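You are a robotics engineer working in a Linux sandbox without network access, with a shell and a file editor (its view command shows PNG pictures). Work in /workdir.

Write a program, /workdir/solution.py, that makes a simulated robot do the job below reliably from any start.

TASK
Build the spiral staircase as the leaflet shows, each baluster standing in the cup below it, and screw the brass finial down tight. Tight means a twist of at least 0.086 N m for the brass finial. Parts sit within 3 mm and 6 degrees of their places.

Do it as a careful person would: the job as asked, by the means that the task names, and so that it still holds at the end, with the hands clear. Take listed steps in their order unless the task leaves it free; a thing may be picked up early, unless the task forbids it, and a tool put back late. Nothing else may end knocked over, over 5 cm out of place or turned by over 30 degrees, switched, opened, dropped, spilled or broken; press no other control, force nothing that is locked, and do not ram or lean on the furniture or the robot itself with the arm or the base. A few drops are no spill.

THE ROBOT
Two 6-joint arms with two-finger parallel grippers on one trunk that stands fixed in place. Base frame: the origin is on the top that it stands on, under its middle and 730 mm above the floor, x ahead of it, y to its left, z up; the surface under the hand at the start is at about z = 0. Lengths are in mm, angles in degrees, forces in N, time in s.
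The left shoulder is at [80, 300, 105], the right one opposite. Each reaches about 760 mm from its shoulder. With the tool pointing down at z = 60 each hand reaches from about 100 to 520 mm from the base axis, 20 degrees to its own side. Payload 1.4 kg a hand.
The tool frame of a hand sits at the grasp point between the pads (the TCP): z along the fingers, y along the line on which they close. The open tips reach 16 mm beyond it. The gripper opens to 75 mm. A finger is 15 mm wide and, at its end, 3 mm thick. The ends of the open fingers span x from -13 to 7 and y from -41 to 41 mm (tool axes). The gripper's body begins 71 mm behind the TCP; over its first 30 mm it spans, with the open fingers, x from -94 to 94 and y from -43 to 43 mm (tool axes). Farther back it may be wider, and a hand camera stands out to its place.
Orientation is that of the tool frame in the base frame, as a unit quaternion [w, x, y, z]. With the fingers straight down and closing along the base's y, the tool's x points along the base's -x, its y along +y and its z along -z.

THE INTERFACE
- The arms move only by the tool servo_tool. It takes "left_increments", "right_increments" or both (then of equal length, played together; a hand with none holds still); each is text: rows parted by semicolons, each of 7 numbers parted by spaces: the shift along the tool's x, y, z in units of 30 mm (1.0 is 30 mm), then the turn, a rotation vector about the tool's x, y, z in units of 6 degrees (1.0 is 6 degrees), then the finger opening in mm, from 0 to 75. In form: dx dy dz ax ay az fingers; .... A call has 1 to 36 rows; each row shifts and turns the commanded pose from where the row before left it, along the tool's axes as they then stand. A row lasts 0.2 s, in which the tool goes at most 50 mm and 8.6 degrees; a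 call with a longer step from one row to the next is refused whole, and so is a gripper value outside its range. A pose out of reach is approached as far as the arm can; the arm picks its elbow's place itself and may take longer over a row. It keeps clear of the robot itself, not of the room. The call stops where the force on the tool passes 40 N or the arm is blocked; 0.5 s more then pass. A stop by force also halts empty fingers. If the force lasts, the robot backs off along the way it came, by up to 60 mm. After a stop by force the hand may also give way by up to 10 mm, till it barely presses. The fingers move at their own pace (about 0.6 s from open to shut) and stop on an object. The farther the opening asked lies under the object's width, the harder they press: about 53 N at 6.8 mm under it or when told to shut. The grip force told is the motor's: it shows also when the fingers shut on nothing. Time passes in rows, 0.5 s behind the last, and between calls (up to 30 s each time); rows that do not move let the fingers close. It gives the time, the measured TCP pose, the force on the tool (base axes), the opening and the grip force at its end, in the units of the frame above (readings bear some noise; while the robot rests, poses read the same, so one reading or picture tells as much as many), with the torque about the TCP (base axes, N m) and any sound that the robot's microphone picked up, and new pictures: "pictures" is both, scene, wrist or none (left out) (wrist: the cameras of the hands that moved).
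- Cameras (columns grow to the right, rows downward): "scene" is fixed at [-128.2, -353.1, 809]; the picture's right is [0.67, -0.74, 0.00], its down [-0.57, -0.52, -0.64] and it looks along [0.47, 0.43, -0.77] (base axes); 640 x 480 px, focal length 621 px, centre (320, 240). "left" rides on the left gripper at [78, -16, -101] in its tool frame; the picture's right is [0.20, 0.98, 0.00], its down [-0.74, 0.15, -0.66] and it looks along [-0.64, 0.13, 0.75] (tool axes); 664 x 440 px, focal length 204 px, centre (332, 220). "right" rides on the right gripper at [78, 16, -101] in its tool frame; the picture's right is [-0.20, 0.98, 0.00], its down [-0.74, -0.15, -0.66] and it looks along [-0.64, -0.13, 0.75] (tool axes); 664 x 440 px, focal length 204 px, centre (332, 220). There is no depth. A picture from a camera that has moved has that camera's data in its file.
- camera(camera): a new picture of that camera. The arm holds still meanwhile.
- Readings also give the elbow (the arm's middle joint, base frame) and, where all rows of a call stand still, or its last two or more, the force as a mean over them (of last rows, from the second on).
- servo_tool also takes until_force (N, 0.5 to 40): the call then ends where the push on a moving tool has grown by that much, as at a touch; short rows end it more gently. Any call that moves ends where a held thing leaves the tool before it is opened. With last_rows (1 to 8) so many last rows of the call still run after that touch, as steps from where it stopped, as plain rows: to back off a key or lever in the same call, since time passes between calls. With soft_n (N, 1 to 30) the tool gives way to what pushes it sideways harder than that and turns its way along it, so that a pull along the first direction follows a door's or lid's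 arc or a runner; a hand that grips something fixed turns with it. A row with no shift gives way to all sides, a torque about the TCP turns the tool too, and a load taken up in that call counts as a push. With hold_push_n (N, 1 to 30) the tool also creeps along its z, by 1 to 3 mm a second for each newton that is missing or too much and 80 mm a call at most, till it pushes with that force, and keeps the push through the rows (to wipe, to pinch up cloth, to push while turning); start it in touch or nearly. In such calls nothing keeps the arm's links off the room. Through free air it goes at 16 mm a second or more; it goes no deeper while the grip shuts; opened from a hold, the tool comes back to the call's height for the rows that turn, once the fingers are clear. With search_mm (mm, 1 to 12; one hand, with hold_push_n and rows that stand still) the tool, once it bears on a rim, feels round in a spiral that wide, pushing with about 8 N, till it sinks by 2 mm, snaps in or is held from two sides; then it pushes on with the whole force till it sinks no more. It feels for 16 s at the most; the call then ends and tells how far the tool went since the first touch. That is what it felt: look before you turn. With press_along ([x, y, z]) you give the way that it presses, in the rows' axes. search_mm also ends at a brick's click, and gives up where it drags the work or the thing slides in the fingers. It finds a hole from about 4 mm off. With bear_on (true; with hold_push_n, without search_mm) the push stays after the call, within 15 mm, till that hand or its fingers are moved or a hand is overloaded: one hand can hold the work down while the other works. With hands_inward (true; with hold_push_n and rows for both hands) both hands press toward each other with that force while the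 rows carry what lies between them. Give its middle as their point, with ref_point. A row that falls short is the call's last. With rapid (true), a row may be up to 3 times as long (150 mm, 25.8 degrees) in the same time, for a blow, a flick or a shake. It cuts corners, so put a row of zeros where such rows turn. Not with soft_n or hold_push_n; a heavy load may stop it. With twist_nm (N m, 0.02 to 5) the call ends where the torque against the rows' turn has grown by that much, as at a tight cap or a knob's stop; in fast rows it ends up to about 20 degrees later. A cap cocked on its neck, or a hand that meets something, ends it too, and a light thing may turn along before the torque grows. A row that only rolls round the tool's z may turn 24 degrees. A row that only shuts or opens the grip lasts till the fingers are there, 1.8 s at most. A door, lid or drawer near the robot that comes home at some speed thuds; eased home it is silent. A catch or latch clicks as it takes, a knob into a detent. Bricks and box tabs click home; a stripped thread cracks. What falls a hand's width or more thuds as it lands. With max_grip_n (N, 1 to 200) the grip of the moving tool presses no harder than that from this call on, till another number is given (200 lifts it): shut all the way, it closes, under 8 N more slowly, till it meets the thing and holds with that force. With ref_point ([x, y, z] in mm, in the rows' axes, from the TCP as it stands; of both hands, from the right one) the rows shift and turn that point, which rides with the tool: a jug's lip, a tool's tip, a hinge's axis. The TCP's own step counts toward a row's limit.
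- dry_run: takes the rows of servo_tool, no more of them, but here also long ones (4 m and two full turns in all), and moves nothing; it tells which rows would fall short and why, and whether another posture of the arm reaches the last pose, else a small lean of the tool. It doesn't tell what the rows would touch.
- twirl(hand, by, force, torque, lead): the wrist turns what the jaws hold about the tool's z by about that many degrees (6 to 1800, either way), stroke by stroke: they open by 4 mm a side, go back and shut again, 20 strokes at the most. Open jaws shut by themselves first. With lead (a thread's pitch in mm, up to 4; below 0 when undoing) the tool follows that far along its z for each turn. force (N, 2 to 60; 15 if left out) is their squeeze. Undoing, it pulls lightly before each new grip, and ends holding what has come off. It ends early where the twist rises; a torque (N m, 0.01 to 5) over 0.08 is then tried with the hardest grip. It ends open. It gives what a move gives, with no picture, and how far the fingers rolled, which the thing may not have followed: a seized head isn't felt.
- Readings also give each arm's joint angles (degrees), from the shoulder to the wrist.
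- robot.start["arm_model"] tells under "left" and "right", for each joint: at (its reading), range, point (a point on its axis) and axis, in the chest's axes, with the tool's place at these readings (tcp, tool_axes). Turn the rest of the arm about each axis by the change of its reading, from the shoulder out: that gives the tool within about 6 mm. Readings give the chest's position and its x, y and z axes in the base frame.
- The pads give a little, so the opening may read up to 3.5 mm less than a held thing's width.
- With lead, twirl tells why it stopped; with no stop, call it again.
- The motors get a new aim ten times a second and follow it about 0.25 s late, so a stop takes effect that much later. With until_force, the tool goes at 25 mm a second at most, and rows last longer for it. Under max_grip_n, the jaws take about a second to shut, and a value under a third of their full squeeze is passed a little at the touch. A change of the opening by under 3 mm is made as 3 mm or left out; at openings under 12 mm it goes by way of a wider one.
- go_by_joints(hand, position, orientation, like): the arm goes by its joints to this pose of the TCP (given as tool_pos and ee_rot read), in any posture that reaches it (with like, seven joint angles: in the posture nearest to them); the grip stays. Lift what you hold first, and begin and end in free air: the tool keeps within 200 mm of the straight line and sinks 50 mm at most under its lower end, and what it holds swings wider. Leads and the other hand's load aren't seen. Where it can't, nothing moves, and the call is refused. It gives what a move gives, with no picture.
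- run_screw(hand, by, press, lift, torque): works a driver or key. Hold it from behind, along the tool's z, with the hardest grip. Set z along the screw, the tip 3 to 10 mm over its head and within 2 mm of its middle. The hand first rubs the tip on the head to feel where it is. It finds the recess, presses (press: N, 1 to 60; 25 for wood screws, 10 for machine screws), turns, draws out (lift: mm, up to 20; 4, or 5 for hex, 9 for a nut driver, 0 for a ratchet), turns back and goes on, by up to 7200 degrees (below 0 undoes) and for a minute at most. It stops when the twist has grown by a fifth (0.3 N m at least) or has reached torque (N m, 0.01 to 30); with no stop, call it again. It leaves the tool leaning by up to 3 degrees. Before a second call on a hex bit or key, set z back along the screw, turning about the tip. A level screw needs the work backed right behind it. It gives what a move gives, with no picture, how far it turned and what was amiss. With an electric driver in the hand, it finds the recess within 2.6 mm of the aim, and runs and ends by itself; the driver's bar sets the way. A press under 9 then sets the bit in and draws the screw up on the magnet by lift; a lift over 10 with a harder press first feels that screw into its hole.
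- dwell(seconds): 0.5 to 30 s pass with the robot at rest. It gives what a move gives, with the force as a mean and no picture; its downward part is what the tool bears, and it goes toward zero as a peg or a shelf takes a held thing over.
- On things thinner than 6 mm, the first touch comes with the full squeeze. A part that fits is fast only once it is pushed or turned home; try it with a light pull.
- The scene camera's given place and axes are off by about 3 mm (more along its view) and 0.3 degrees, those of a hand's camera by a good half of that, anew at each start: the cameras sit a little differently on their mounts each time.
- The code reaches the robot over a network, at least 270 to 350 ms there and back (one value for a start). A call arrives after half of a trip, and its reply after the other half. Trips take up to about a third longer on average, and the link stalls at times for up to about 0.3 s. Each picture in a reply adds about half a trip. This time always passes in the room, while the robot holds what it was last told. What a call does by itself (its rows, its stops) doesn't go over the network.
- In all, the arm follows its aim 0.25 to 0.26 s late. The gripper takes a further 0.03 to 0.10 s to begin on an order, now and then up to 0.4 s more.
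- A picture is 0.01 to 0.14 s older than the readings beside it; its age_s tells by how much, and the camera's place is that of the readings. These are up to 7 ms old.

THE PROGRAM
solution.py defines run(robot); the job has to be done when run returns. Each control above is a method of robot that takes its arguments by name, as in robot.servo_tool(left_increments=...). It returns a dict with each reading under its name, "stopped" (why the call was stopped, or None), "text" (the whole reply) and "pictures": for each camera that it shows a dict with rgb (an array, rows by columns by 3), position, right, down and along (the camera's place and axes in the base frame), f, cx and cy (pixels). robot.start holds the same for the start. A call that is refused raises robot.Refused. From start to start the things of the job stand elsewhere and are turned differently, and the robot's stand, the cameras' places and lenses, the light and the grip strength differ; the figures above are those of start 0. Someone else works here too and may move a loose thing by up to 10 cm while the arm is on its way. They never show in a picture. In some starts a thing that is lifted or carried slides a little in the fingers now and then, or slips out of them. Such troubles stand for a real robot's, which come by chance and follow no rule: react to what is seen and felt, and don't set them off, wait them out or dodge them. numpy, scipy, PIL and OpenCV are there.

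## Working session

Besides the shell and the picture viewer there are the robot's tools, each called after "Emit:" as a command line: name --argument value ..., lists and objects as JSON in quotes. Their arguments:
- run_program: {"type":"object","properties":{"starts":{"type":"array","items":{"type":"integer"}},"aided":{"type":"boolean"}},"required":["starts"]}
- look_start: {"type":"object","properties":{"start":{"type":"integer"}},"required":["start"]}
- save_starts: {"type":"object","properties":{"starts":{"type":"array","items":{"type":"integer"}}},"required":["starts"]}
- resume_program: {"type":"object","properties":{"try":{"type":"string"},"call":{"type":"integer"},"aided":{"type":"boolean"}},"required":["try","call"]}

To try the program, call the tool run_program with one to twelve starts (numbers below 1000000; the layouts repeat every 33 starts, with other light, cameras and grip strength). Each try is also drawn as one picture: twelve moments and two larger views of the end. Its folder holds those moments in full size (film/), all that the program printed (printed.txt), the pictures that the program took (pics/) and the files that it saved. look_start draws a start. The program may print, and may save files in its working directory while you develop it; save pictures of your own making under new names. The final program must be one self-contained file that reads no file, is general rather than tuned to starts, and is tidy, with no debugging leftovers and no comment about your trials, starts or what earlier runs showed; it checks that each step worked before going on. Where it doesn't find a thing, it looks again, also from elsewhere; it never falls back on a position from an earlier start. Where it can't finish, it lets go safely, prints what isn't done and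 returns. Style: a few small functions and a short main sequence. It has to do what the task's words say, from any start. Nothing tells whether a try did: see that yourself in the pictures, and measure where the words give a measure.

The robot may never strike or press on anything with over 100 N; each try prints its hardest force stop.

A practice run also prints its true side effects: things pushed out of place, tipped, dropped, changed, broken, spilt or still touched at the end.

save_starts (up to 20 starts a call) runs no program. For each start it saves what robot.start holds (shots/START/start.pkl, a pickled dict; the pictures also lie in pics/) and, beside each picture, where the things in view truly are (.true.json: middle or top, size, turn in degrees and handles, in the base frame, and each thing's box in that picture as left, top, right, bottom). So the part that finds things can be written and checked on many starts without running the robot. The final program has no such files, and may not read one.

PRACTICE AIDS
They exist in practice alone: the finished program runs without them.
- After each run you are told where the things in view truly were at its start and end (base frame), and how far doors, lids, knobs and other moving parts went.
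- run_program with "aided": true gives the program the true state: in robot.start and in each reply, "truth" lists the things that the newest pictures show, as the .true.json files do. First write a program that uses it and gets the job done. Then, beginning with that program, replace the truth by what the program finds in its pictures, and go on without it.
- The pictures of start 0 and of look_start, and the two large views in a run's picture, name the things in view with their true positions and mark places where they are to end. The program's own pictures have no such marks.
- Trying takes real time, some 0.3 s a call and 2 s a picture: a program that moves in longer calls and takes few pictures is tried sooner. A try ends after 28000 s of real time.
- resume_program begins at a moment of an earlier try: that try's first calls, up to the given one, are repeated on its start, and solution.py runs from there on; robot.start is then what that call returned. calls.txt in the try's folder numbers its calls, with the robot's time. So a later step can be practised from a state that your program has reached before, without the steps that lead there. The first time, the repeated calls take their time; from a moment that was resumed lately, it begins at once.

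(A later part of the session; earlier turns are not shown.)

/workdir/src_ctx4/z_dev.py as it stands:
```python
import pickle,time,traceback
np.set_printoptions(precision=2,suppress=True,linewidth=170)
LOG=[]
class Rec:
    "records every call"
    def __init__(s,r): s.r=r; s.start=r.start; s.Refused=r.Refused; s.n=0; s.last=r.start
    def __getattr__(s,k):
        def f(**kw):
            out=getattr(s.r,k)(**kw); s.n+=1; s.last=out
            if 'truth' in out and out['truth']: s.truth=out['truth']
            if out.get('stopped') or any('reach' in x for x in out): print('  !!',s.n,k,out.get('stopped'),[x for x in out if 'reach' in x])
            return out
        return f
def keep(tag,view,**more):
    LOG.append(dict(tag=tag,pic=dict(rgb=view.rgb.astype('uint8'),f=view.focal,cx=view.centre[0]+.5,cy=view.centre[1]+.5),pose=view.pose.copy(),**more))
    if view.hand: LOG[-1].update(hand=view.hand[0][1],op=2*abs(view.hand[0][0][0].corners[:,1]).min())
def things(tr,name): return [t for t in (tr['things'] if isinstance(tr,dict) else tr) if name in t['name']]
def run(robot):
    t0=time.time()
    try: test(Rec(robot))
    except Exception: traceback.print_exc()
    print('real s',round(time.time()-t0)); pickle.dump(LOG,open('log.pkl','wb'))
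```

```bash
cd /workdir; cat src/e_find.py src/f_survey.py
```

```text
# ---------------------------------------------------------------- finding things in pictures

def presence(views, points, layer, doubt=0.2):
    """How well the views agree that there is something of a colour at each point."""
    total = 0
    for view in views:
        weight = np.minimum(1.5 * view.focal / norm(points - view.eye, axis=-1, keepdims=True), 1.2) ** 2
        total = total + weight * view.marks_at(points)
    return total[..., layer] / (total[..., FREE] + doubt)


def woodiness(views, xs, ys):
    """How much like bare wood a rectangle of the table top looks, as rows of equal x."""
    return presence(views, np.stack(np.meshgrid(xs, ys, [0.0], indexing="ij"), -1)[:, :, 0], WOOD, 0.01)


def steepest(places, profile):
    """Where a profile falls most."""
    return places[6 + np.argmax(np.convolve(profile, np.repeat([-1, 1], 6), "valid"))]


def find_walls(views, base=None):
    """The wall at the left and, round the base, the two leaflets and the other kit, as convex bodies."""
    ys = np.arange(330.0, 1000, 4)
    across = woodiness(views, np.arange(120.0, 420, 10), ys).mean(0)
    wall = ys[np.argmax(np.cumsum(across - np.percentile(across, 90) + 0.2))] - 8
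    walls = [[(0, -1, 0, wall)]]
    if base is not None:
        x, y = base[:2, 3]
        xs = np.arange(x + 60, x + 290, 3)
        foot = min(steepest(xs, woodiness(views, xs, y + np.arange(side, side + 100, 5)).mean(1)) for side in (-80, 60)) - 5
        ys = wall - np.arange(390, 590, 3)
        end = steepest(ys, -woodiness(views, foot + np.arange(15, 40, 4), ys).mean(0))
        ys = wall - np.arange(590, 730, 4)
        kit = steepest(ys, woodiness(views, foot - np.arange(150, 290, 8), ys).mean(0))
        face = (-1, 0, 0.22, foot)
        walls += [[face, (0, -1, 0, end - 5), (0, 0, 1, -275)], [face, (0, 1, 0, 55 - kit)],
                  *([(0, 1, 0, aside - kit), (-1, 0, 0, foot - front), (0, 0, 1, -height)]
                    for aside, front, height in ((0, 310, 20), (8, 125, 88), (150, 310, 155)))]
    return walls


def see_base(view, built, least=20):
    """The base's pose in a view: of those that its tiles allow, the one that the green things on it fit; or None."""
    poses, corners = base_guesses(view)
    if corners < least:
        return None
    greens = np.vstack([polar(REACH, SOCKET, 6), polar(REACH, FIRST_CUP, 2),
                        *(place(inv(built[0].pose) @ part.pose, part.kind.skeleton[:, :3]) for part in built[1:10])])
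    scores = presence([view], place(np.array(poses), greens), GREEN, 0.01).mean(1)
    return track_base(view, poses[scores.argmax()])[0] if np.ptp(np.sort(scores)[-2:]) > 0.2 else None


def flat(base):
    return shift(*base[:2, 3], DECK) @ turn(z=bearing(base[:3, 0]))


def levelled(base):
    """The base's pose, set flat on the table unless it clearly is not."""
    return flat(base) if base[2, 2] > np.cos(np.radians(1.2)) else base


def spots(views, middle, extent, kind, height):
    """The places at some height over the table where a part's colour shows most."""
    steps = np.arange(-extent, extent, 3.0)
    grid = np.stack(np.meshgrid(middle[0] + steps, middle[1] + steps, [height]), -1)[:, :, 0]
    found = blur(presence(views, grid, kind.colour), 1)
    peaks = (found == cv2.dilate(found, np.ones((9, 9)))) & (found > 0.15)
    return grid[peaks][np.argsort(-found[peaks])]


def taken(room, points):
    """Which points lie in a part that is known already."""
    gaps = bead_gaps(np.pad(points.reshape(-1, 1, 3), ((0, 0), (0, 0), (0, 1))), np.vstack([part.beads() for part in room.parts]))
    return gaps.reshape(points.shape[:-1]) < 3


def match(room, views, kind, origin, rests):
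    """The pose near an origin in which a part's skeleton lies best on its colour, and how well."""
    poses = np.array([shift(*origin) @ joint_turns(2, np.arange(0, 360, 8)) @ rest for rest in rests]).reshape(-1, 4, 4)
    dice = np.random.default_rng(0)
    for size in (1, 1, 0.7, 0.5, 0.3, 0):
        points = place(poses, kind.skeleton[:, :3])
        scores = (presence(views, points, kind.colour) * ~taken(room, points)).mean(1)
        best = poses[np.argsort(-scores)[:4]]
        poses = np.array([*best, *(shift(*dice.normal(0, [2, 2, 1.5]) * size) @ pose
                                   @ about(kind.skeleton[0, :3], turn(*dice.normal(0, 3.5 * size, 3) * [1, 1, not kind.round]))
                                   for pose in best for _ in range(40 * (size > 0)))])
    return best[0], scores.max()


def either_way(kind, pose):
    """The pose and, for a finial that lies on the table, its reverse: from afar they look alike."""
    return [pose, pose @ about((0, 0, kind.height / 2), turn(x=180))][:1 + (kind is FINIAL and abs(pose[2, 2]) < 0.7)]


def verify(views, kind, pose, others=()):
    """Refines a pose by the outline in the nearest views; also tells what share of the outline they show."""
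    middle = place(pose, kind.skeleton[:, :3])
    clear = [view.marks_at(middle)[:, FREE].mean() ** 3 / norm(view.eye - middle[0]) for view in views]
    fits = [(view, *trace(view, kind.at_rest, pose, [3] * 6, 6, others)) for view in np.take(views, np.argsort(clear)[:-6:-1])]
    fits = [fit for fit in sorted(fits, key=lambda fit: -fit[2])[:3] if fit[2] > 0.2]
    if len(fits) < 2:
        return pose, 0.0
    pose = fuse([(view, 0, edges) for view, _, _, edges in fits], [pose], [[4, 4, 4, 5, 5, 5]])[0]
    return pose, np.mean([fit[2] for fit in fits])


def find_parts(room, views, middle, extent, fallen=False):
    """Adds to the room those of the missing parts that the views show. fallen: they may lie on any side."""
    for kind in (LANDING, TREAD, SLEEVE, NEWEL, FINIAL):
        standing = kind in (SLEEVE, NEWEL) and not fallen
        rests = kind.rests if fallen else kind.rests[:1] if standing else kind.rests[1:] if kind is FINIAL else kind.rests[:2]
        places = spots(views, middle, extent, kind, 35 if standing else 10) if room.missing(kind) else np.empty((0, 3))
        outside = np.min([plane_gaps(np.pad(places, ((0, 0), (0, 1)))[:, None], wall) for wall in room.walls], 0) > 0
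        places = places[outside & ~taken(room, places)][:8 if kind.round else 26]
        guesses = [match(room, views, kind, [*spot[:2], 2], rests) for spot in places]
        fits = [(*verify(views, kind, pose), score) for guess, score in guesses if score > (0.65 if kind is FINIAL else 0.3)
                for pose in either_way(kind, guess)]
        for pose, share, score in sorted(fits, key=lambda fit: -fit[1] - fit[2] / 2):
            grounded = -6 < place(pose, kind.corners)[:, 2].min() < 11 + DECK * room.over_base(Part(kind, pose))
            if room.missing(kind) and share > kind.share and grounded and taken(room, place(pose, kind.skeleton[:, :3])).mean() < 0.4:
                room.loose.append(Part(kind, pose))


# ---------------------------------------------------------------- looking round

HIGH = 75.0  # the hand keeps above this while it is not known where everything lies


def viewpoints(room, arm, target, near, far, floor):
    """Joint positions from which an arm's camera sees a point past its own fingers and what they hold."""
    poses, eye, wide = [], arm.mount[:3, 3], 40 if arm.load else 25
    held = unit(arm.load.beads()[:, :3] - eye) if arm.load else np.empty((0, 3))
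    for heading, lean, across, below, distance in room.dice.uniform([-70, 0, -wide, 8, near], [70, 75, wide, wide - 3, far], (900, 5)):
        hand, ray = tool((0, 0, 0), bearing(target - arm.root) + heading, lean), (turn(x=across) @ turn(y=-below))[:3, 2]
        if (held @ ray < 0.955).all() and hand[2, :3] @ ray < -0.33:
            poses.append(shift(*target - place(hand, eye + ray * distance)) @ hand)
    joints = arm.solve(np.reshape(poses, (-1, 4, 4)))
    return joints[(room.clearance(arm, joints, load=arm.load, floor=floor) > 28) & (slack(joints) > 4)]


def tour(room, arm, target, count):
    """Views of the place that target() tells, from postures as unlike each other as can be."""
    visited = [arm.aim]
    for _ in range(count):
        choices = viewpoints(room, arm, target(), 170, 400 if arm is room.left else 480, HIGH)
        if len(choices):
            visited.append(choices[np.argmax(norm(choices[:, None] - np.array(visited), axis=2).min(1))])
            with suppress(Trouble):
                room.travel(arm, visited[-1], HIGH)
                yield arm.look()


def sweep(room, arm, azimuths, views):
    """Looks over the table from close to an arm's foot, minding the wall as it comes into view."""
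    for azimuth in azimuths:
        room.walls = find_walls(views)
        goal = arm.solve(tool(arm.root + polar(160, azimuth, 195), azimuth, 12))
        with suppress(Trouble):
            if room.clearance(arm, goal)[0] > 20:
                room.travel(arm, goal, 150)
                views.append(arm.look())
    room.park(arm)


def study(room, arm, views, count):
    """Calibrates an arm on the base's tiles. The base may be moved meanwhile."""
    sightings, bases = [], [room.base]
    earlier = [view for view in views if view.arm is arm and arm is room.left]
    for view in chain(earlier, tour(room, arm, lambda: room.base[:3, 3], 2 * count)):
        views += [view] * (view not in views)
        seen = see_base(arm.place_view(view), room.built)
        if seen is not None:
            sighting = view.joints, inv(view.pose) @ seen
            alike = max(range(len(bases)), key=lambda i: (bases[i][:3, 0] @ seen[:3, 0] > 0.8, i))
            moved = calibrate(arm, [*sightings, (*sighting, len(bases))], [*bases, flat(seen)])
            stayed = calibrate(arm, [*sightings, (*sighting, alike)], bases)
            index, bases = (len(bases), moved[0]) if moved[1] + 15 < stayed[1] else (alike, stayed[0])
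            sightings.append((*sighting, index))
            bases = [flat(base) for base in calibrate(arm, sightings, bases)[0]]
            room.move_base(bases[index])
        if len(sightings) >= count and sightings[-1][2] == sightings[-2][2]:
            break
    room.park(arm)
    if len(sightings) < 2 and arm is room.left:
        raise Trouble("the left camera does not make out the base")


def rise(arm):
    """Lifts a hand straight up, then draws it in over everything."""
    arm.anchor()
    position = arm.pose()[:3, 3]
    outward = bearing(position - arm.root)
    arm.follow(arm.line(tool([*position[:2], 140], bearing(-arm.pose()[:3, 0]), 5)))
    arm.grip(20)
    arm.follow(arm.line(tool([*position[:2], 270], outward, 38), 25))
    arm.follow(arm.line(tool(arm.root + polar(180, outward, 270), outward, 38), 25))


def survey(room):
    """Finds the base, what stands round it and the loose parts, and calibrates both arms."""
    views = [room.scene(), room.left.look(), room.right.look()]
    for arm in room.arms:
        rise(arm)
    sweep(room, room.left, (0, 35, 70, -35, -70), views)
    sweep(room, room.right, (60, 25, -10), views)
    base = next((seen for view in views for seen in [see_base(view, [])] if seen is not None), None)
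    if base is None:
        raise Trouble("the base is nowhere to be seen")
    room.built.append(Part(BASE, flat(base)))
    views = views[1:]
    for arm, count in ((room.left, 10), (room.right, 5)):
        room.walls = find_walls([view.arm.place_view(view) for view in views], room.base)
        study(room, arm, views, count)
    room.walls = find_walls([view.arm.place_view(view) for view in views], room.base)
    for corner in ((250, -250), (-220, -50), (0, 220), (-150, -300), (0, 0)):
        find_parts(room, views, room.base[:2, 3], 450)
        if not any(room.missing(kind) for kind in ORDER):
            break
        views += look_round(room, room.base[:3, 3] + [*corner, 0], 3)


def look_round(room, target, count):
    """Views of a place by either hand: the left one, if that gets near enough."""
    views = []
    for arm in room.arms:
        if len(views) < count and (arm is room.right or norm(target - arm.root) < 600):
            if not arm.load:
                arm.grip(20)
            views += tour(room, arm, lambda: target, count)
            room.park(arm)
    return views


def find_on_pole(room, views, kind):
    """Adds a part to the room if the views show it anywhere on the pole, or in its socket."""
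    seat, entry = room.next_seat(kind)
    pose, _ = max((match(room, views, kind, place(seat, (0, 0, height)), kind.rests[:1]) for height in np.arange(0, entry, 5)),
                  key=lambda guess: guess[1])
    pose, share = verify(views, kind, pose, [(part.kind.solids, part.pose) for part in room.built[-4:]])
    off, height, _ = standing(seat, pose)
    if share > kind.share and off < 5.5 and height > -4:
        room.loose.append(Part(kind, pose))


def search(room, kind, last):
    """Looks for a missing part: on the pole, round where it last was, then all over the table."""
    for extent, corner in ((180, None), (450, (-200, 0)), (450, (0, -250)), (450, (0, 220)), (450, (220, -250))):
        target = np.array([*last[:2], 0]) if corner is None else room.base[:3, 3] + [*corner, 0]
        room.shunned = [place(room.base, string((0, 0, 20), (0, 0, POLE + 20), 66, 30))]
        views = look_round(room, target, 5)
        if views and kind is ORDER[len(room.built) - 1]:
            find_on_pole(room, views, kind)
        for fallen in (False, True) if views else ():
            find_parts(room, views, target, extent, fallen)
        if not room.missing(kind):
            return
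    raise Trouble(f"a {kind.name} is nowhere to be seen")


def relocate(room):
    """Finds the base anew."""
    room.shunned = [place(room.base, string((0, 0, 20), (0, 0, POLE), 90, 30))]
    for arm in room.arms:
        for view in tour(room, arm, lambda: room.base[:3, 3], 6):
            seen = see_base(view, room.built, 12)
            if seen is not None:
                return room.move_base(levelled(seen))
        room.park(arm)
    raise Trouble("the base is nowhere to be seen")
```

```bash
cd /workdir; cat src/g_plan.py src/i_main.py src/z_dev.py
```

```text
# ---------------------------------------------------------------- choosing grips and ways

MARGINS = (3, 1, -1, -3)  # the least comfort allowed; the narrower ones only where nothing else is possible
STANDOFF = 36.0  # how far from a grip the hand begins and ends
LIFT, HOVER, LOW = 45.0, 12.0, 7.0  # heights of a held part over the table, over an entry and over its seat
USELESS = 3000  # the cost of laying a part where the left hand cannot take it
TURNS = np.arange(-150.0, 261, 5)  # by which a part on the pole may stand ahead of its place


def without(parts, part):
    return [other for other in parts if other is not part]


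def strain(comfort, margin):
    return np.where(comfort > margin, (np.maximum(14 - comfort, 0) / 2.5) ** 2 + 10 * np.maximum(3 - comfort, 0), np.inf)


@lru_cache(maxsize=None)
def fits_round(kind, grip):
    """Whether the open hand gets to a grip without touching the part itself."""
    poses = np.array([backed(grip.pose, d) for d in np.linspace(0, STANDOFF, 4)])
    return hand_gaps(kind.beads, poses, grip.opening).min() > 2.5


def access(room, arm, kind, poses, choices, others, lift=LIFT):
    """The cost of getting to a part and lifting it, for each of its poses and each of some grips."""
    costs = np.full((len(poses), len(choices)), np.inf)
    for opening in {grip.opening for grip in choices}:
        same = np.array([grip.opening == opening and (grip is arm.hold or fits_round(kind, grip)) for grip in choices])
        tools = np.array(poses)[:, None] @ np.array([grip.pose for grip in choices])[same]
        coming = room.comfort(arm, [backed(tools, d) for d in np.linspace(0, STANDOFF, 4)], opening=opening, parts=others)
        going = room.comfort(arm, [shift(z=h) @ tools for h in (lift / 2, lift)], opening=opening - 10, parts=others)
        costs[:, same] = strain(np.vstack([coming, going]).min(0), room.margin)
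    return costs + [grip.cost + 15 * room.failures[grip] for grip in choices]


def standing(seat, pose):
    """How a part stands to its seat: how far off the axis, how high, and by how much it is turned."""
    local = inv(seat) @ pose
    return norm(local[:2, 3]), local[2, 3], wrap(bearing(local[:3, 0]) - 80) + 80


class Plan:
    """The ways in which the left hand can bring the next part to its seat."""

    def __init__(self, room, kind, others):
        self.room, self.kind, self.others, self.grids = room, kind, others, {}
        self.seat, self.entry = room.next_seat(kind)
        self.grips = [grip for grip in kind.grips if grip.held is grip]
        self.release = self.releasing(self.grips)
        whim = 8 * room.left.mishaps * (1 + np.cos(TURNS / 20 + room.dice.uniform(0, 7)))  # after trouble, from another side
        self.remaining = whim if kind.round else np.where(TURNS, np.inf, 0)  # the cost of seating a part that rests at a turn
        for here in np.flatnonzero((TURNS >= 10) & (TURNS <= 200) & (not kind.round)):
            way = np.arange(here, np.argmin(abs(TURNS)) - 1, -1)
            costs = self.release[here] + np.maximum.accumulate(self.release[way]) + self.remaining[way, None]
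            self.remaining[here] = costs.min() + 35

    def releasing(self, grips):
        """The cost of letting go at the seat, for each turn and each grip. The camera has to see under a round part."""
        left, seats = self.room.left, self.seat @ joint_turns(2, TURNS)
        costs = access(self.room, left, self.kind, seats, grips, self.others, LOW)
        if self.kind is NEWEL:
            eyes = (seats[:, None] @ np.array([grip.pose for grip in grips]) @ left.mount)[..., :3, 3]
            sight = np.pad(np.linspace(eyes, self.seat[:3, 3], 20, axis=2), [(0, 0)] * 3 + [(0, 1)])
            hiding = np.vstack([MAST, *(part.beads() for part in self.room.loose if part.kind is not NEWEL)])
            costs += 3 * np.maximum(18 - bead_gaps(sight, hiding), 0)
        return np.where([self.kind.round and grip.pose[2, 0] > 0 for grip in grips], np.inf, costs)

    def threaded(self, pose):
        """Whether a part in this pose is on the pole or in its socket."""
        off, height, _ = standing(self.seat, pose)
        return off < 5.5 and height < self.entry - 2 and pose[2, 2] > 0.98

    def grid(self, grip):
        """The (height, turn) steps through which a grip can carry the part, and the strain of each."""
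        heights = np.linspace(LOW, self.entry + HOVER, round(self.entry / 12) + 2)
        steps = np.stack(np.meshgrid(heights, TURNS, indexing="ij"), -1).reshape(-1, 2)
        if not self.kind.round:  # low down, the rail has to stay ahead of the baluster before it
            steps = steps[(abs(steps[:, 1] - 103) < 100) | (steps[:, 0] > 62) | (steps == [LOW, 0]).all(1)]
        poses = self.seat @ joint_turns(2, steps[:, 1])
        poses[:, :3, 3] += steps[:, :1] * self.seat[:3, 2]
        comfort = self.room.comfort(self.room.left, poses @ grip.pose, opening=grip.opening - 10, parts=self.others)
        strains = strain(comfort, self.room.margin)
        return steps[strains < np.inf], strains[strains < np.inf]

    def way_down(self, grip, pose=None):
        """The cost and the steps of the best way to just over the seat: from a pose on the pole, or from over the entry."""
        endings = self.remaining + (self.release[:, self.grips.index(grip)] if grip in self.grips else self.releasing([grip])[:, 0])
        if endings.min() == np.inf:
            return np.inf, None
        steps, strains = self.grids[grip] = self.grids.get(grip) or self.grid(grip)
        first = steps[:, 0] > self.entry + HOVER - 1
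        if pose is not None:
            _, height, angle = standing(self.seat, pose)
            first = (abs(steps - [max(height, LOW), 0 if height < 20 and -25 < angle < 0 else angle]) < [7, 3]).all(1)
            endings = np.where((TURNS > max(angle - 10, 0)) & (height < 20 and not self.kind.round), np.inf, endings)
        if not first.any():
            return np.inf, None
        apart = abs(steps[:, None] - steps) / [12, 5]
        lengths = (apart < 1.4).all(2) * (norm(apart, axis=2) * (1 + strains) / 10 + (first * strains)[:, None])
        lengths, before, _ = dijkstra(lengths, indices=np.flatnonzero(first), return_predecessors=True, min_only=True)
        costs = np.where(steps[:, 0] == LOW, lengths + endings[np.searchsorted(TURNS, steps[:, 1])], np.inf)
        return costs.min(), steps[trail(before, costs.argmin())]

    @lru_cache(maxsize=200)
    def placing(self, grip):
        return self.way_down(grip)[0]

    def way_on(self):
        """The same for the part in the hand."""
        left = self.room.left
        return self.way_down(left.hold, left.pose() @ left.load.pose if left.threaded else None)

    def possible(self):
        return any(self.placing(grip) < np.inf for grip in self.grips)

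    def taking(self, poses, others, dead_end=np.inf):
        """The cost of the whole step for each pose of a loose part and each of its grips."""
        costs = access(self.room, self.room.left, self.kind, poses, self.kind.grips, others)
        costs[:, [grip.held is not grip and not self.kind.round for grip in self.kind.grips]] = np.inf
        return costs + [min(self.placing(grip.held), dead_end) if column.min() < np.inf else 0
                        for grip, column in zip(self.kind.grips, costs.T)]

    def retaking(self, pose):
        """The same for a part that is on the pole already."""
        costs = access(self.room, self.room.left, self.kind, [pose], self.kind.grips, self.others, LOW)
        return costs + [self.way_down(grip.held, pose @ grip.pose @ inv(grip.held.pose))[0]
                        if cost < np.inf and grip.cost == grip.held.cost else np.inf for grip, cost in zip(self.kind.grips, costs[0])]

    def best_pick(self, parts):
        """The loose part to take next and the grip for it, or None."""
        costs = np.vstack([self.retaking(part.pose) if self.threaded(part.pose)
                           else self.taking([part.pose], without(self.others, part)) for part in parts])
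        part, grip = np.unravel_index(costs.argmin(), costs.shape)
        return (parts[part], self.kind.grips[grip]) if costs.min() < np.inf else None

    def best_restaging(self, parts):
        """The arm, part, grip and new resting pose of the best way to put a part within the left hand's means, or None."""
        options = []
        for arm, part in product(self.room.arms, parts):
            others, fallen = without(self.others, part), part.side() > 1
            choices = self.kind.grips + SPARE_GRIPS * (fallen or (self.room.margin < MARGINS[0] and not self.kind.round))
            costs = access(self.room, arm, self.kind, [part.pose], choices, others)[0]
            best = np.argsort(costs)[:min(80 if fallen else 12, (costs < np.inf).sum())]
            options += [(*self.best_place(arm, [choices[i] for i in best], costs[best], others, side * fallen), arm, part)
                        for side in range(1, part.side() + 1)]
        cost, grip, pose, arm, part = min(options, key=lambda option: option[0])
        return (arm, part, grip, pose) if cost < USELESS else None

    def best_place(self, arm, choices, first_costs, others, side=0):
        """The cost, grip and pose for laying a part down, if need be a little tilted. A fallen one is turned onto the given side."""
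        kind, best = self.kind, (np.inf, None, None)
        spots = free_spots(self.room, arm, others)[:8 if side else 24] if choices else ()
        for tried, (tilt, spot) in enumerate(product((0, 0.2, 0.2), spots)):
            if best[0] < (np.inf if tilt else min(first_costs) + 15 * (tried - 1)):
                break
            rest = kind.resting(kind.rests[side or 1][2, :3] + self.room.dice.normal(0, tilt, 3))
            rest = shift(*-place(rest, kind.skeleton[:, :3]).mean(0)[:2]) @ rest
            poses = shift(*spot) @ joint_turns(2, np.arange(0, 360, 20)) @ rest
            costs = access(self.room, arm, kind, poses, [grip.held for grip in choices], others) + first_costs
            poses, costs = poses[costs.min(1) < np.inf], costs[costs.min(1) < np.inf]
            if len(poses):
                costs += self.taking(poses, others, 300 + 200 * side).min(1, initial=400 + 200 * side if side else USELESS)[:, None]
                costs += self.room.dice.uniform(0, 90 * (side > 1), (len(poses), 1))
                pose, grip = np.unravel_index(costs.argmin(), costs.shape)
                best = min(best, (costs.min() + 300 * tilt, choices[grip], poses[pose]), key=lambda option: option[0])
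        return best


def free_spots(room, arm, others):
    """Places on the table that an arm reaches: first those just in front of the robot, and of those the roomiest."""
    spots = np.array([(x, y, 0) for x in (130, 170, 250, 330) for y in range(-200, 641, 40)], float)
    beads = np.c_[spots + [0, 0, 40], np.full(len(spots), 55)][:, None]
    gaps = np.min([bead_gaps(beads, np.vstack([MAST, *(part.beads() for part in others)])),
                   *(plane_gaps(beads, wall) for wall in room.walls),
                   norm(spots - room.left.root, axis=1) - 170, 600 - norm(spots - arm.root, axis=1)], 0)
    return spots[gaps > 0][np.argsort(1000 * (spots[:, 0] > 200)[gaps > 0] - gaps[gaps > 0])]
# ---------------------------------------------------------------- the job

def steady(room, arm):
    """After trouble: lets go of what has slipped or will not move on the pole, or else backs off."""
    arm.reply, arm.mishaps = room.robot.dwell(seconds=0.5), arm.mishaps + 1
    if arm.load and (not arm.holding() or (arm.threaded and arm.mishaps > 3)):
        arm.aim = arm.reading()
        part = let_go(room, arm)
        part.lost = not refit(room, arm, part)
    elif arm.load and not arm.threaded and arm.goal()[2, 3] < 320:
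        arm.settle(arm.line(shift(z=25) @ arm.goal()))
    elif not arm.load and arm.opening == 0:
        arm.grip(40)
        back_off(arm)


def find_lost(room):
    """Looks for whatever is not where it was."""
    if room.built[0].lost:
        relocate(room)
        room.built[0].lost = False
    for part in [part for part in room.loose if part.lost]:
        room.loose.remove(part)
        search(room, part.kind, part.middle())


def attempt(room, step, *arguments):
    """Does a step. Tells whether that went without trouble, and tidies up if not."""
    try:
        find_lost(room)
        room.shunned, room.margin = [], MARGINS[0]
        step(room, *arguments)
        return True
    except (Trouble, room.robot.Refused) as trouble:
        print(f"Trouble: {trouble}.")
    for arm in room.arms:
        with suppress(Trouble):
            steady(room, arm)
    return False


def build(room):
    """Puts the parts in place in their order, and tightens the finial."""
    for number, kind in enumerate(ORDER, 1):
        for _ in range(18):
            if len(room.built) <= number:
                attempt(room, advance, kind)
        if len(room.built) <= number:
            raise Trouble(f"part {number}, a {kind.name}, and those after it are not in place")
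    for step in (tighten, untwist, tighten):
        if not any(attempt(room, step) for _ in range(4)) and step is tighten:
            raise Trouble("the finial is not tight")


def run(robot):
    room = Room(robot)
    try:
        survey(room)
        build(room)
        print("The staircase is built and the finial is tight.")
    except (Trouble, robot.Refused) as trouble:
        print(f"Not done: {trouble}.")
    for arm in room.arms:
        with suppress(Trouble):
            if arm.load:
                (let_go if arm.threaded else set_aside)(room, arm)
            room.park(arm)


# ======== development only
import pickle,time,traceback,base64,builtins
np.set_printoptions(precision=1,suppress=True,linewidth=200)
LOG=[]; TXT=open('log.txt','w'); KINDS=dict(tread=TREAD,landing=LANDING,sleeve=SLEEVE,newel=NEWEL,finial=FINIAL,base=BASE); NAME={v:k for k,v in KINDS.items()}
class Rec:
    def __init__(s,r): s.r=r; s.start=r.start; s.Refused=r.Refused; s.n=0; s.last=r.start; s.truth=[]
    def __getattr__(s,k):
        def f(**kw):
            out=getattr(s.r,k)(**kw); s.n+=1; s.last=out if 'time_s' in out else s.last
            if out.get('truth'): t=out['truth']; s.truth=[x for x in (t['things'] if isinstance(t,dict) else t) if any(w in x['name'] for w in KINDS)]
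            odd={x:out[x] for x in out if not x.startswith(('left_','right_','chest','time','text','stopped','pictures','truth','arm_model','taken','stops so','left j','right j')) or 'reach' in x}
            if out.get('stopped') or odd: say('  !!',k,str(out.get('stopped'))[:90],str(odd)[:150])
            return out
        return f
def say(*a): builtins.print('%4d %5.0f'%(REC.n,REC.last.get('time_s',0)),*a,file=TXT,flush=True)
def print(*a): say(*a); OUT.append(' '.join(map(str,a)))
OUT=[]
def gname(g):
    h=g.held; return '~'*(h is not g)+'%s%.0f/%.0f'%('h' if h.width==17.7 else 'e' if h.width==28.4 else 'b' if h.cost else '',bearing(h.pose[:3,1])-90,np.degrees(np.arctan2(-h.pose[2,0],-h.pose[2,2])))
def brief(x):
    if isinstance(x,Part): return '%s@%s'%(NAME[x.kind],x.pose[:3,3].round())
    if isinstance(x,Grip): return gname(x)
    if isinstance(x,(Arm,Kind)): return x.name
    if isinstance(x,np.ndarray): return str(x[:3,3]) if x.shape==(4,4) else str(x) if x.size<7 else '..'
    if isinstance(x,(tuple,list)): return '('+' '.join(map(brief,x))+')' if len(x)<5 else '..'
    if isinstance(x,(float,np.floating)): return '%.1f'%x
    return '' if isinstance(x,(Room,Plan,View)) else str(x)
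def spy(name,before=True,after=None):
    f=globals()[name]
    def g(*a,**k):
        if before: say(name,*map(brief,a))
        r=f(*a,**k)
        if after: after(r,*a)
        return r
    globals()[name]=g
_look=Arm.look
def look(arm):
    v=_look(arm); v.n=(REC.n,arm.name); LOG.append(dict(tag='view',n=v.n,pose=v.pose,hand=v.hand[0][1],op=v.opening,q=v.joints,truth=REC.truth)); return v
Arm.look=look
_settle=Arm.settle
def settle(arm,*a,**k):
    _settle(arm,*a,**k); LOG.append(dict(tag='rest',n=REC.n,arm=arm.name,aim=arm.aim,sent=arm.sent,q=arm.reading(),lag=(arm.pose()-arm.goal())[:3,3],load=bool(arm.load)))
Arm.settle=settle
_follow=Arm.follow; LAGS=[]
def follow(arm,path,**k):
    _follow(arm,path,**k)
    if len(path)<=5 and len(path)>1: LAGS.append('%.0f'%(arm.pose()-arm.goal())[2,3])
Arm.follow=follow
spy('lower',False,lambda r,room,seat,way:(say('   lags',*LAGS,'way',way[[0,-1]].round().tolist()),LAGS.clear()))
SHARES=[]
def traced(r,view,solids,pose,doubt,reach=0,others=()):
    if hasattr(view,'n'):
        k=next((n for n,x in KINDS.items() if x.solids is solids or x.at_rest is solids or x.seated is solids),'rod'); SHARES.append('%s%s%.2f'%(view.n[1][0].upper(),k[0],r[1]))
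        LOG.append(dict(tag='trace',n=view.n,kind=k,prior=pose,fit=r[0],share=r[1],vpose=view.pose,hand=view.hand[0][1],op=view.opening,len=-solids[0].corners[:,2].min()))
spy('trace',False,traced)
def shares(): s=' '.join(SHARES[-4:]); SHARES.clear(); return s
def lag(arm): return 'lag%s'%(arm.pose()-arm.goal())[:3,3]
def inhand(arm): d=arm.hold.pose@arm.load.pose; return 'hand%s%s w%.1f'%(d[:3,3],rotation(d),arm.width())
def true(kind,near):
    T=[t for t in REC.truth if NAME[kind] in t['name']]
    if not T: return ''
    t=min(T,key=lambda t:norm(np.array(t['centre'])-near)); return 'T%s y%d t%d'%(np.array(t['centre']).astype(int),t['yaw'],t['tilt'])
CEN={TREAD:(29.5,6.4,36.5),LANDING:(29.5,21,36.5),SLEEVE:(0,0,28),NEWEL:(0,0,34),FINIAL:(0,0,17),BASE:(0,0,95)}
def versus(kind,pose): c=place(pose,CEN[kind]); return '%s %s y%.0f %s'%(NAME[kind],c,bearing(pose[:3,0]),true(kind,c))
for _n in ('put_down','restage','thread','lower','set_home','set_aside','touch_down','search','relocate','tighten','steady','study'): spy(_n)
spy('take',True,lambda r,room,arm,*a:say('   took',inhand(arm),shares()))
spy('refit',False,lambda r,room,arm,part,*a:say('   refit',r,versus(part.kind,part.pose),lag(arm),shares()))
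spy('sight_load',False,lambda r,room,*a:say('   sight',(inv(r[0])@room.left.pose()@room.left.load.pose)[:3,3],'a%.1f'%r[1][2],inhand(room.left),lag(room.left),shares(),'base',room.base[:2,3],true(BASE,0)))
spy('accept',False,lambda r,room,part,seat:say('   accept',part not in room.loose,(inv(seat)@part.pose)[:3,3],rotation(inv(seat)@part.pose),versus(part.kind,part.pose),shares()))
spy('find_axis',False,lambda r,room:say('   axis gap %.1f'%r,versus(FINIAL,room.built[-1].pose),true(BASE,0),shares()))
spy('stroke',False,lambda r,arm,poses,*a:say('   stroke',len(poses),r,lag(arm)))
spy('find_parts',False,lambda r,room,*a:say('   found; missing',[k.name for k in set(ORDER) if room.missing(k)>0]))
def surveyed(r,room):
    say('walls',np.array([*(w[0][3] for w in room.walls),room.walls[1][1][3]]),'base',room.base[:3,3],'%.0f'%bearing(room.base[:3,0]))
    for a in room.arms: say(a.name,a.bias,a.stand[:3,3],rotation(a.stand))
    REC.truth=list({tuple(t['centre']):t for e in LOG if e['tag']=='view' for t in e['truth']}.values())
    for p in room.parts: say('   ',versus(p.kind,p.pose))
spy('survey',False,surveyed)
def freeze(room):
    part=lambda p:p and (NAME[p.kind],p.pose.copy(),p.lost)
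    arms=[{**{k:v for k,v in a.__dict__.items() if k not in('robot','reply','load','hold')},'load':part(a.load),'hold':a.load and (a.load.kind.grips.index(a.hold) if a.hold in a.load.kind.grips else (a.hold.pose,a.hold.width,a.hold.cost))} for a in room.arms]
    return pickle.dumps(dict(arms=arms,loose=[part(p) for p in room.loose],built=[part(p) for p in room.built],walls=room.walls,n=REC.n))
def thaw(robot,blob):
    S=pickle.loads(blob); part=lambda p:p and Part(KINDS[p[0]],p[1],p[2]); room=Room.__new__(Room); room.robot=robot; room.dice=np.random.default_rng(0); room.failures=Counter(); room.shunned=[]; room.margin=3; arms=[]
    for d in S['arms']:
        a=Arm.__new__(Arm); a.mishaps=0; a.threaded=False; a.__dict__.update(d); a.robot=robot; a.reply=robot.start; a.load=part(d['load']); a.grasp=d.get('grasp',a.load and a.load.pose); a.hold=a.load and (Grip(*d['hold']) if isinstance(d['hold'],tuple) else a.load.kind.grips[d['hold']]); arms.append(a)
    room.left,room.right=room.arms=tuple(arms); room.loose=[part(p) for p in S['loose']]; room.built=[part(p) for p in S['built']]; room.walls=S['walls']; robot.n=S['n']; return room
_attempt=attempt
class Enough(Exception): pass
LIMIT=99; TROUBLES=99
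def attempt(room,step,*a):
    LOG.append(dict(tag='state',n=REC.n,blob=freeze(room))); say('STEP',len(room.built),*map(brief,a),'cpu %.0f mem %d'%(time.process_time(),__import__('resource').getrusage(0).ru_maxrss/1e3)); ROOM[:]=[room]
    if len(room.built)>LIMIT or sum(o.startswith('Trouble') for o in OUT)>=TROUBLES: raise Enough
    return _attempt(room,step,*a)
_run=run; ROOM=[]; STATE=None
def run(robot):
    global REC
    t0=time.time(); REC=Rec(robot)
    try:
        if STATE: build(thaw(REC,base64.b64decode(STATE)))
        else: _run(REC)
    except Enough: pass
    except Exception: say(traceback.format_exc()); OUT.append(traceback.format_exc()[-150:])
    builtins.print('built',len(ROOM[0].built)-1 if ROOM else None,'real',round(time.time()-t0),'troubles',sum(o.startswith('Trouble') for o in OUT),OUT[-1:]); pickle.dump(LOG,open('log.pkl','wb'))
def stack(tag):
    T=sorted([t for t in REC.truth if t['centre'][2]>45],key=lambda t:t['centre'][2]); b=[t for t in T if 'base' in t['name']]
    if b: say('   STACK',tag,b[0]['centre'][:2],b[0]['yaw'],*('%s%d:%d/%d'%(t['name'].split()[-1][0],t['centre'][2],wrap(t['yaw']-b[0]['yaw']+75-30*round((t['centre'][2]-50)/17)) if 'stair' in t['name'] else t['yaw'],t['tilt']) for t in T if t is not b[0]))
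for _n in ('find_axis','untwist'): spy(_n,False,lambda r,*a,_n=_n:stack(_n))
```

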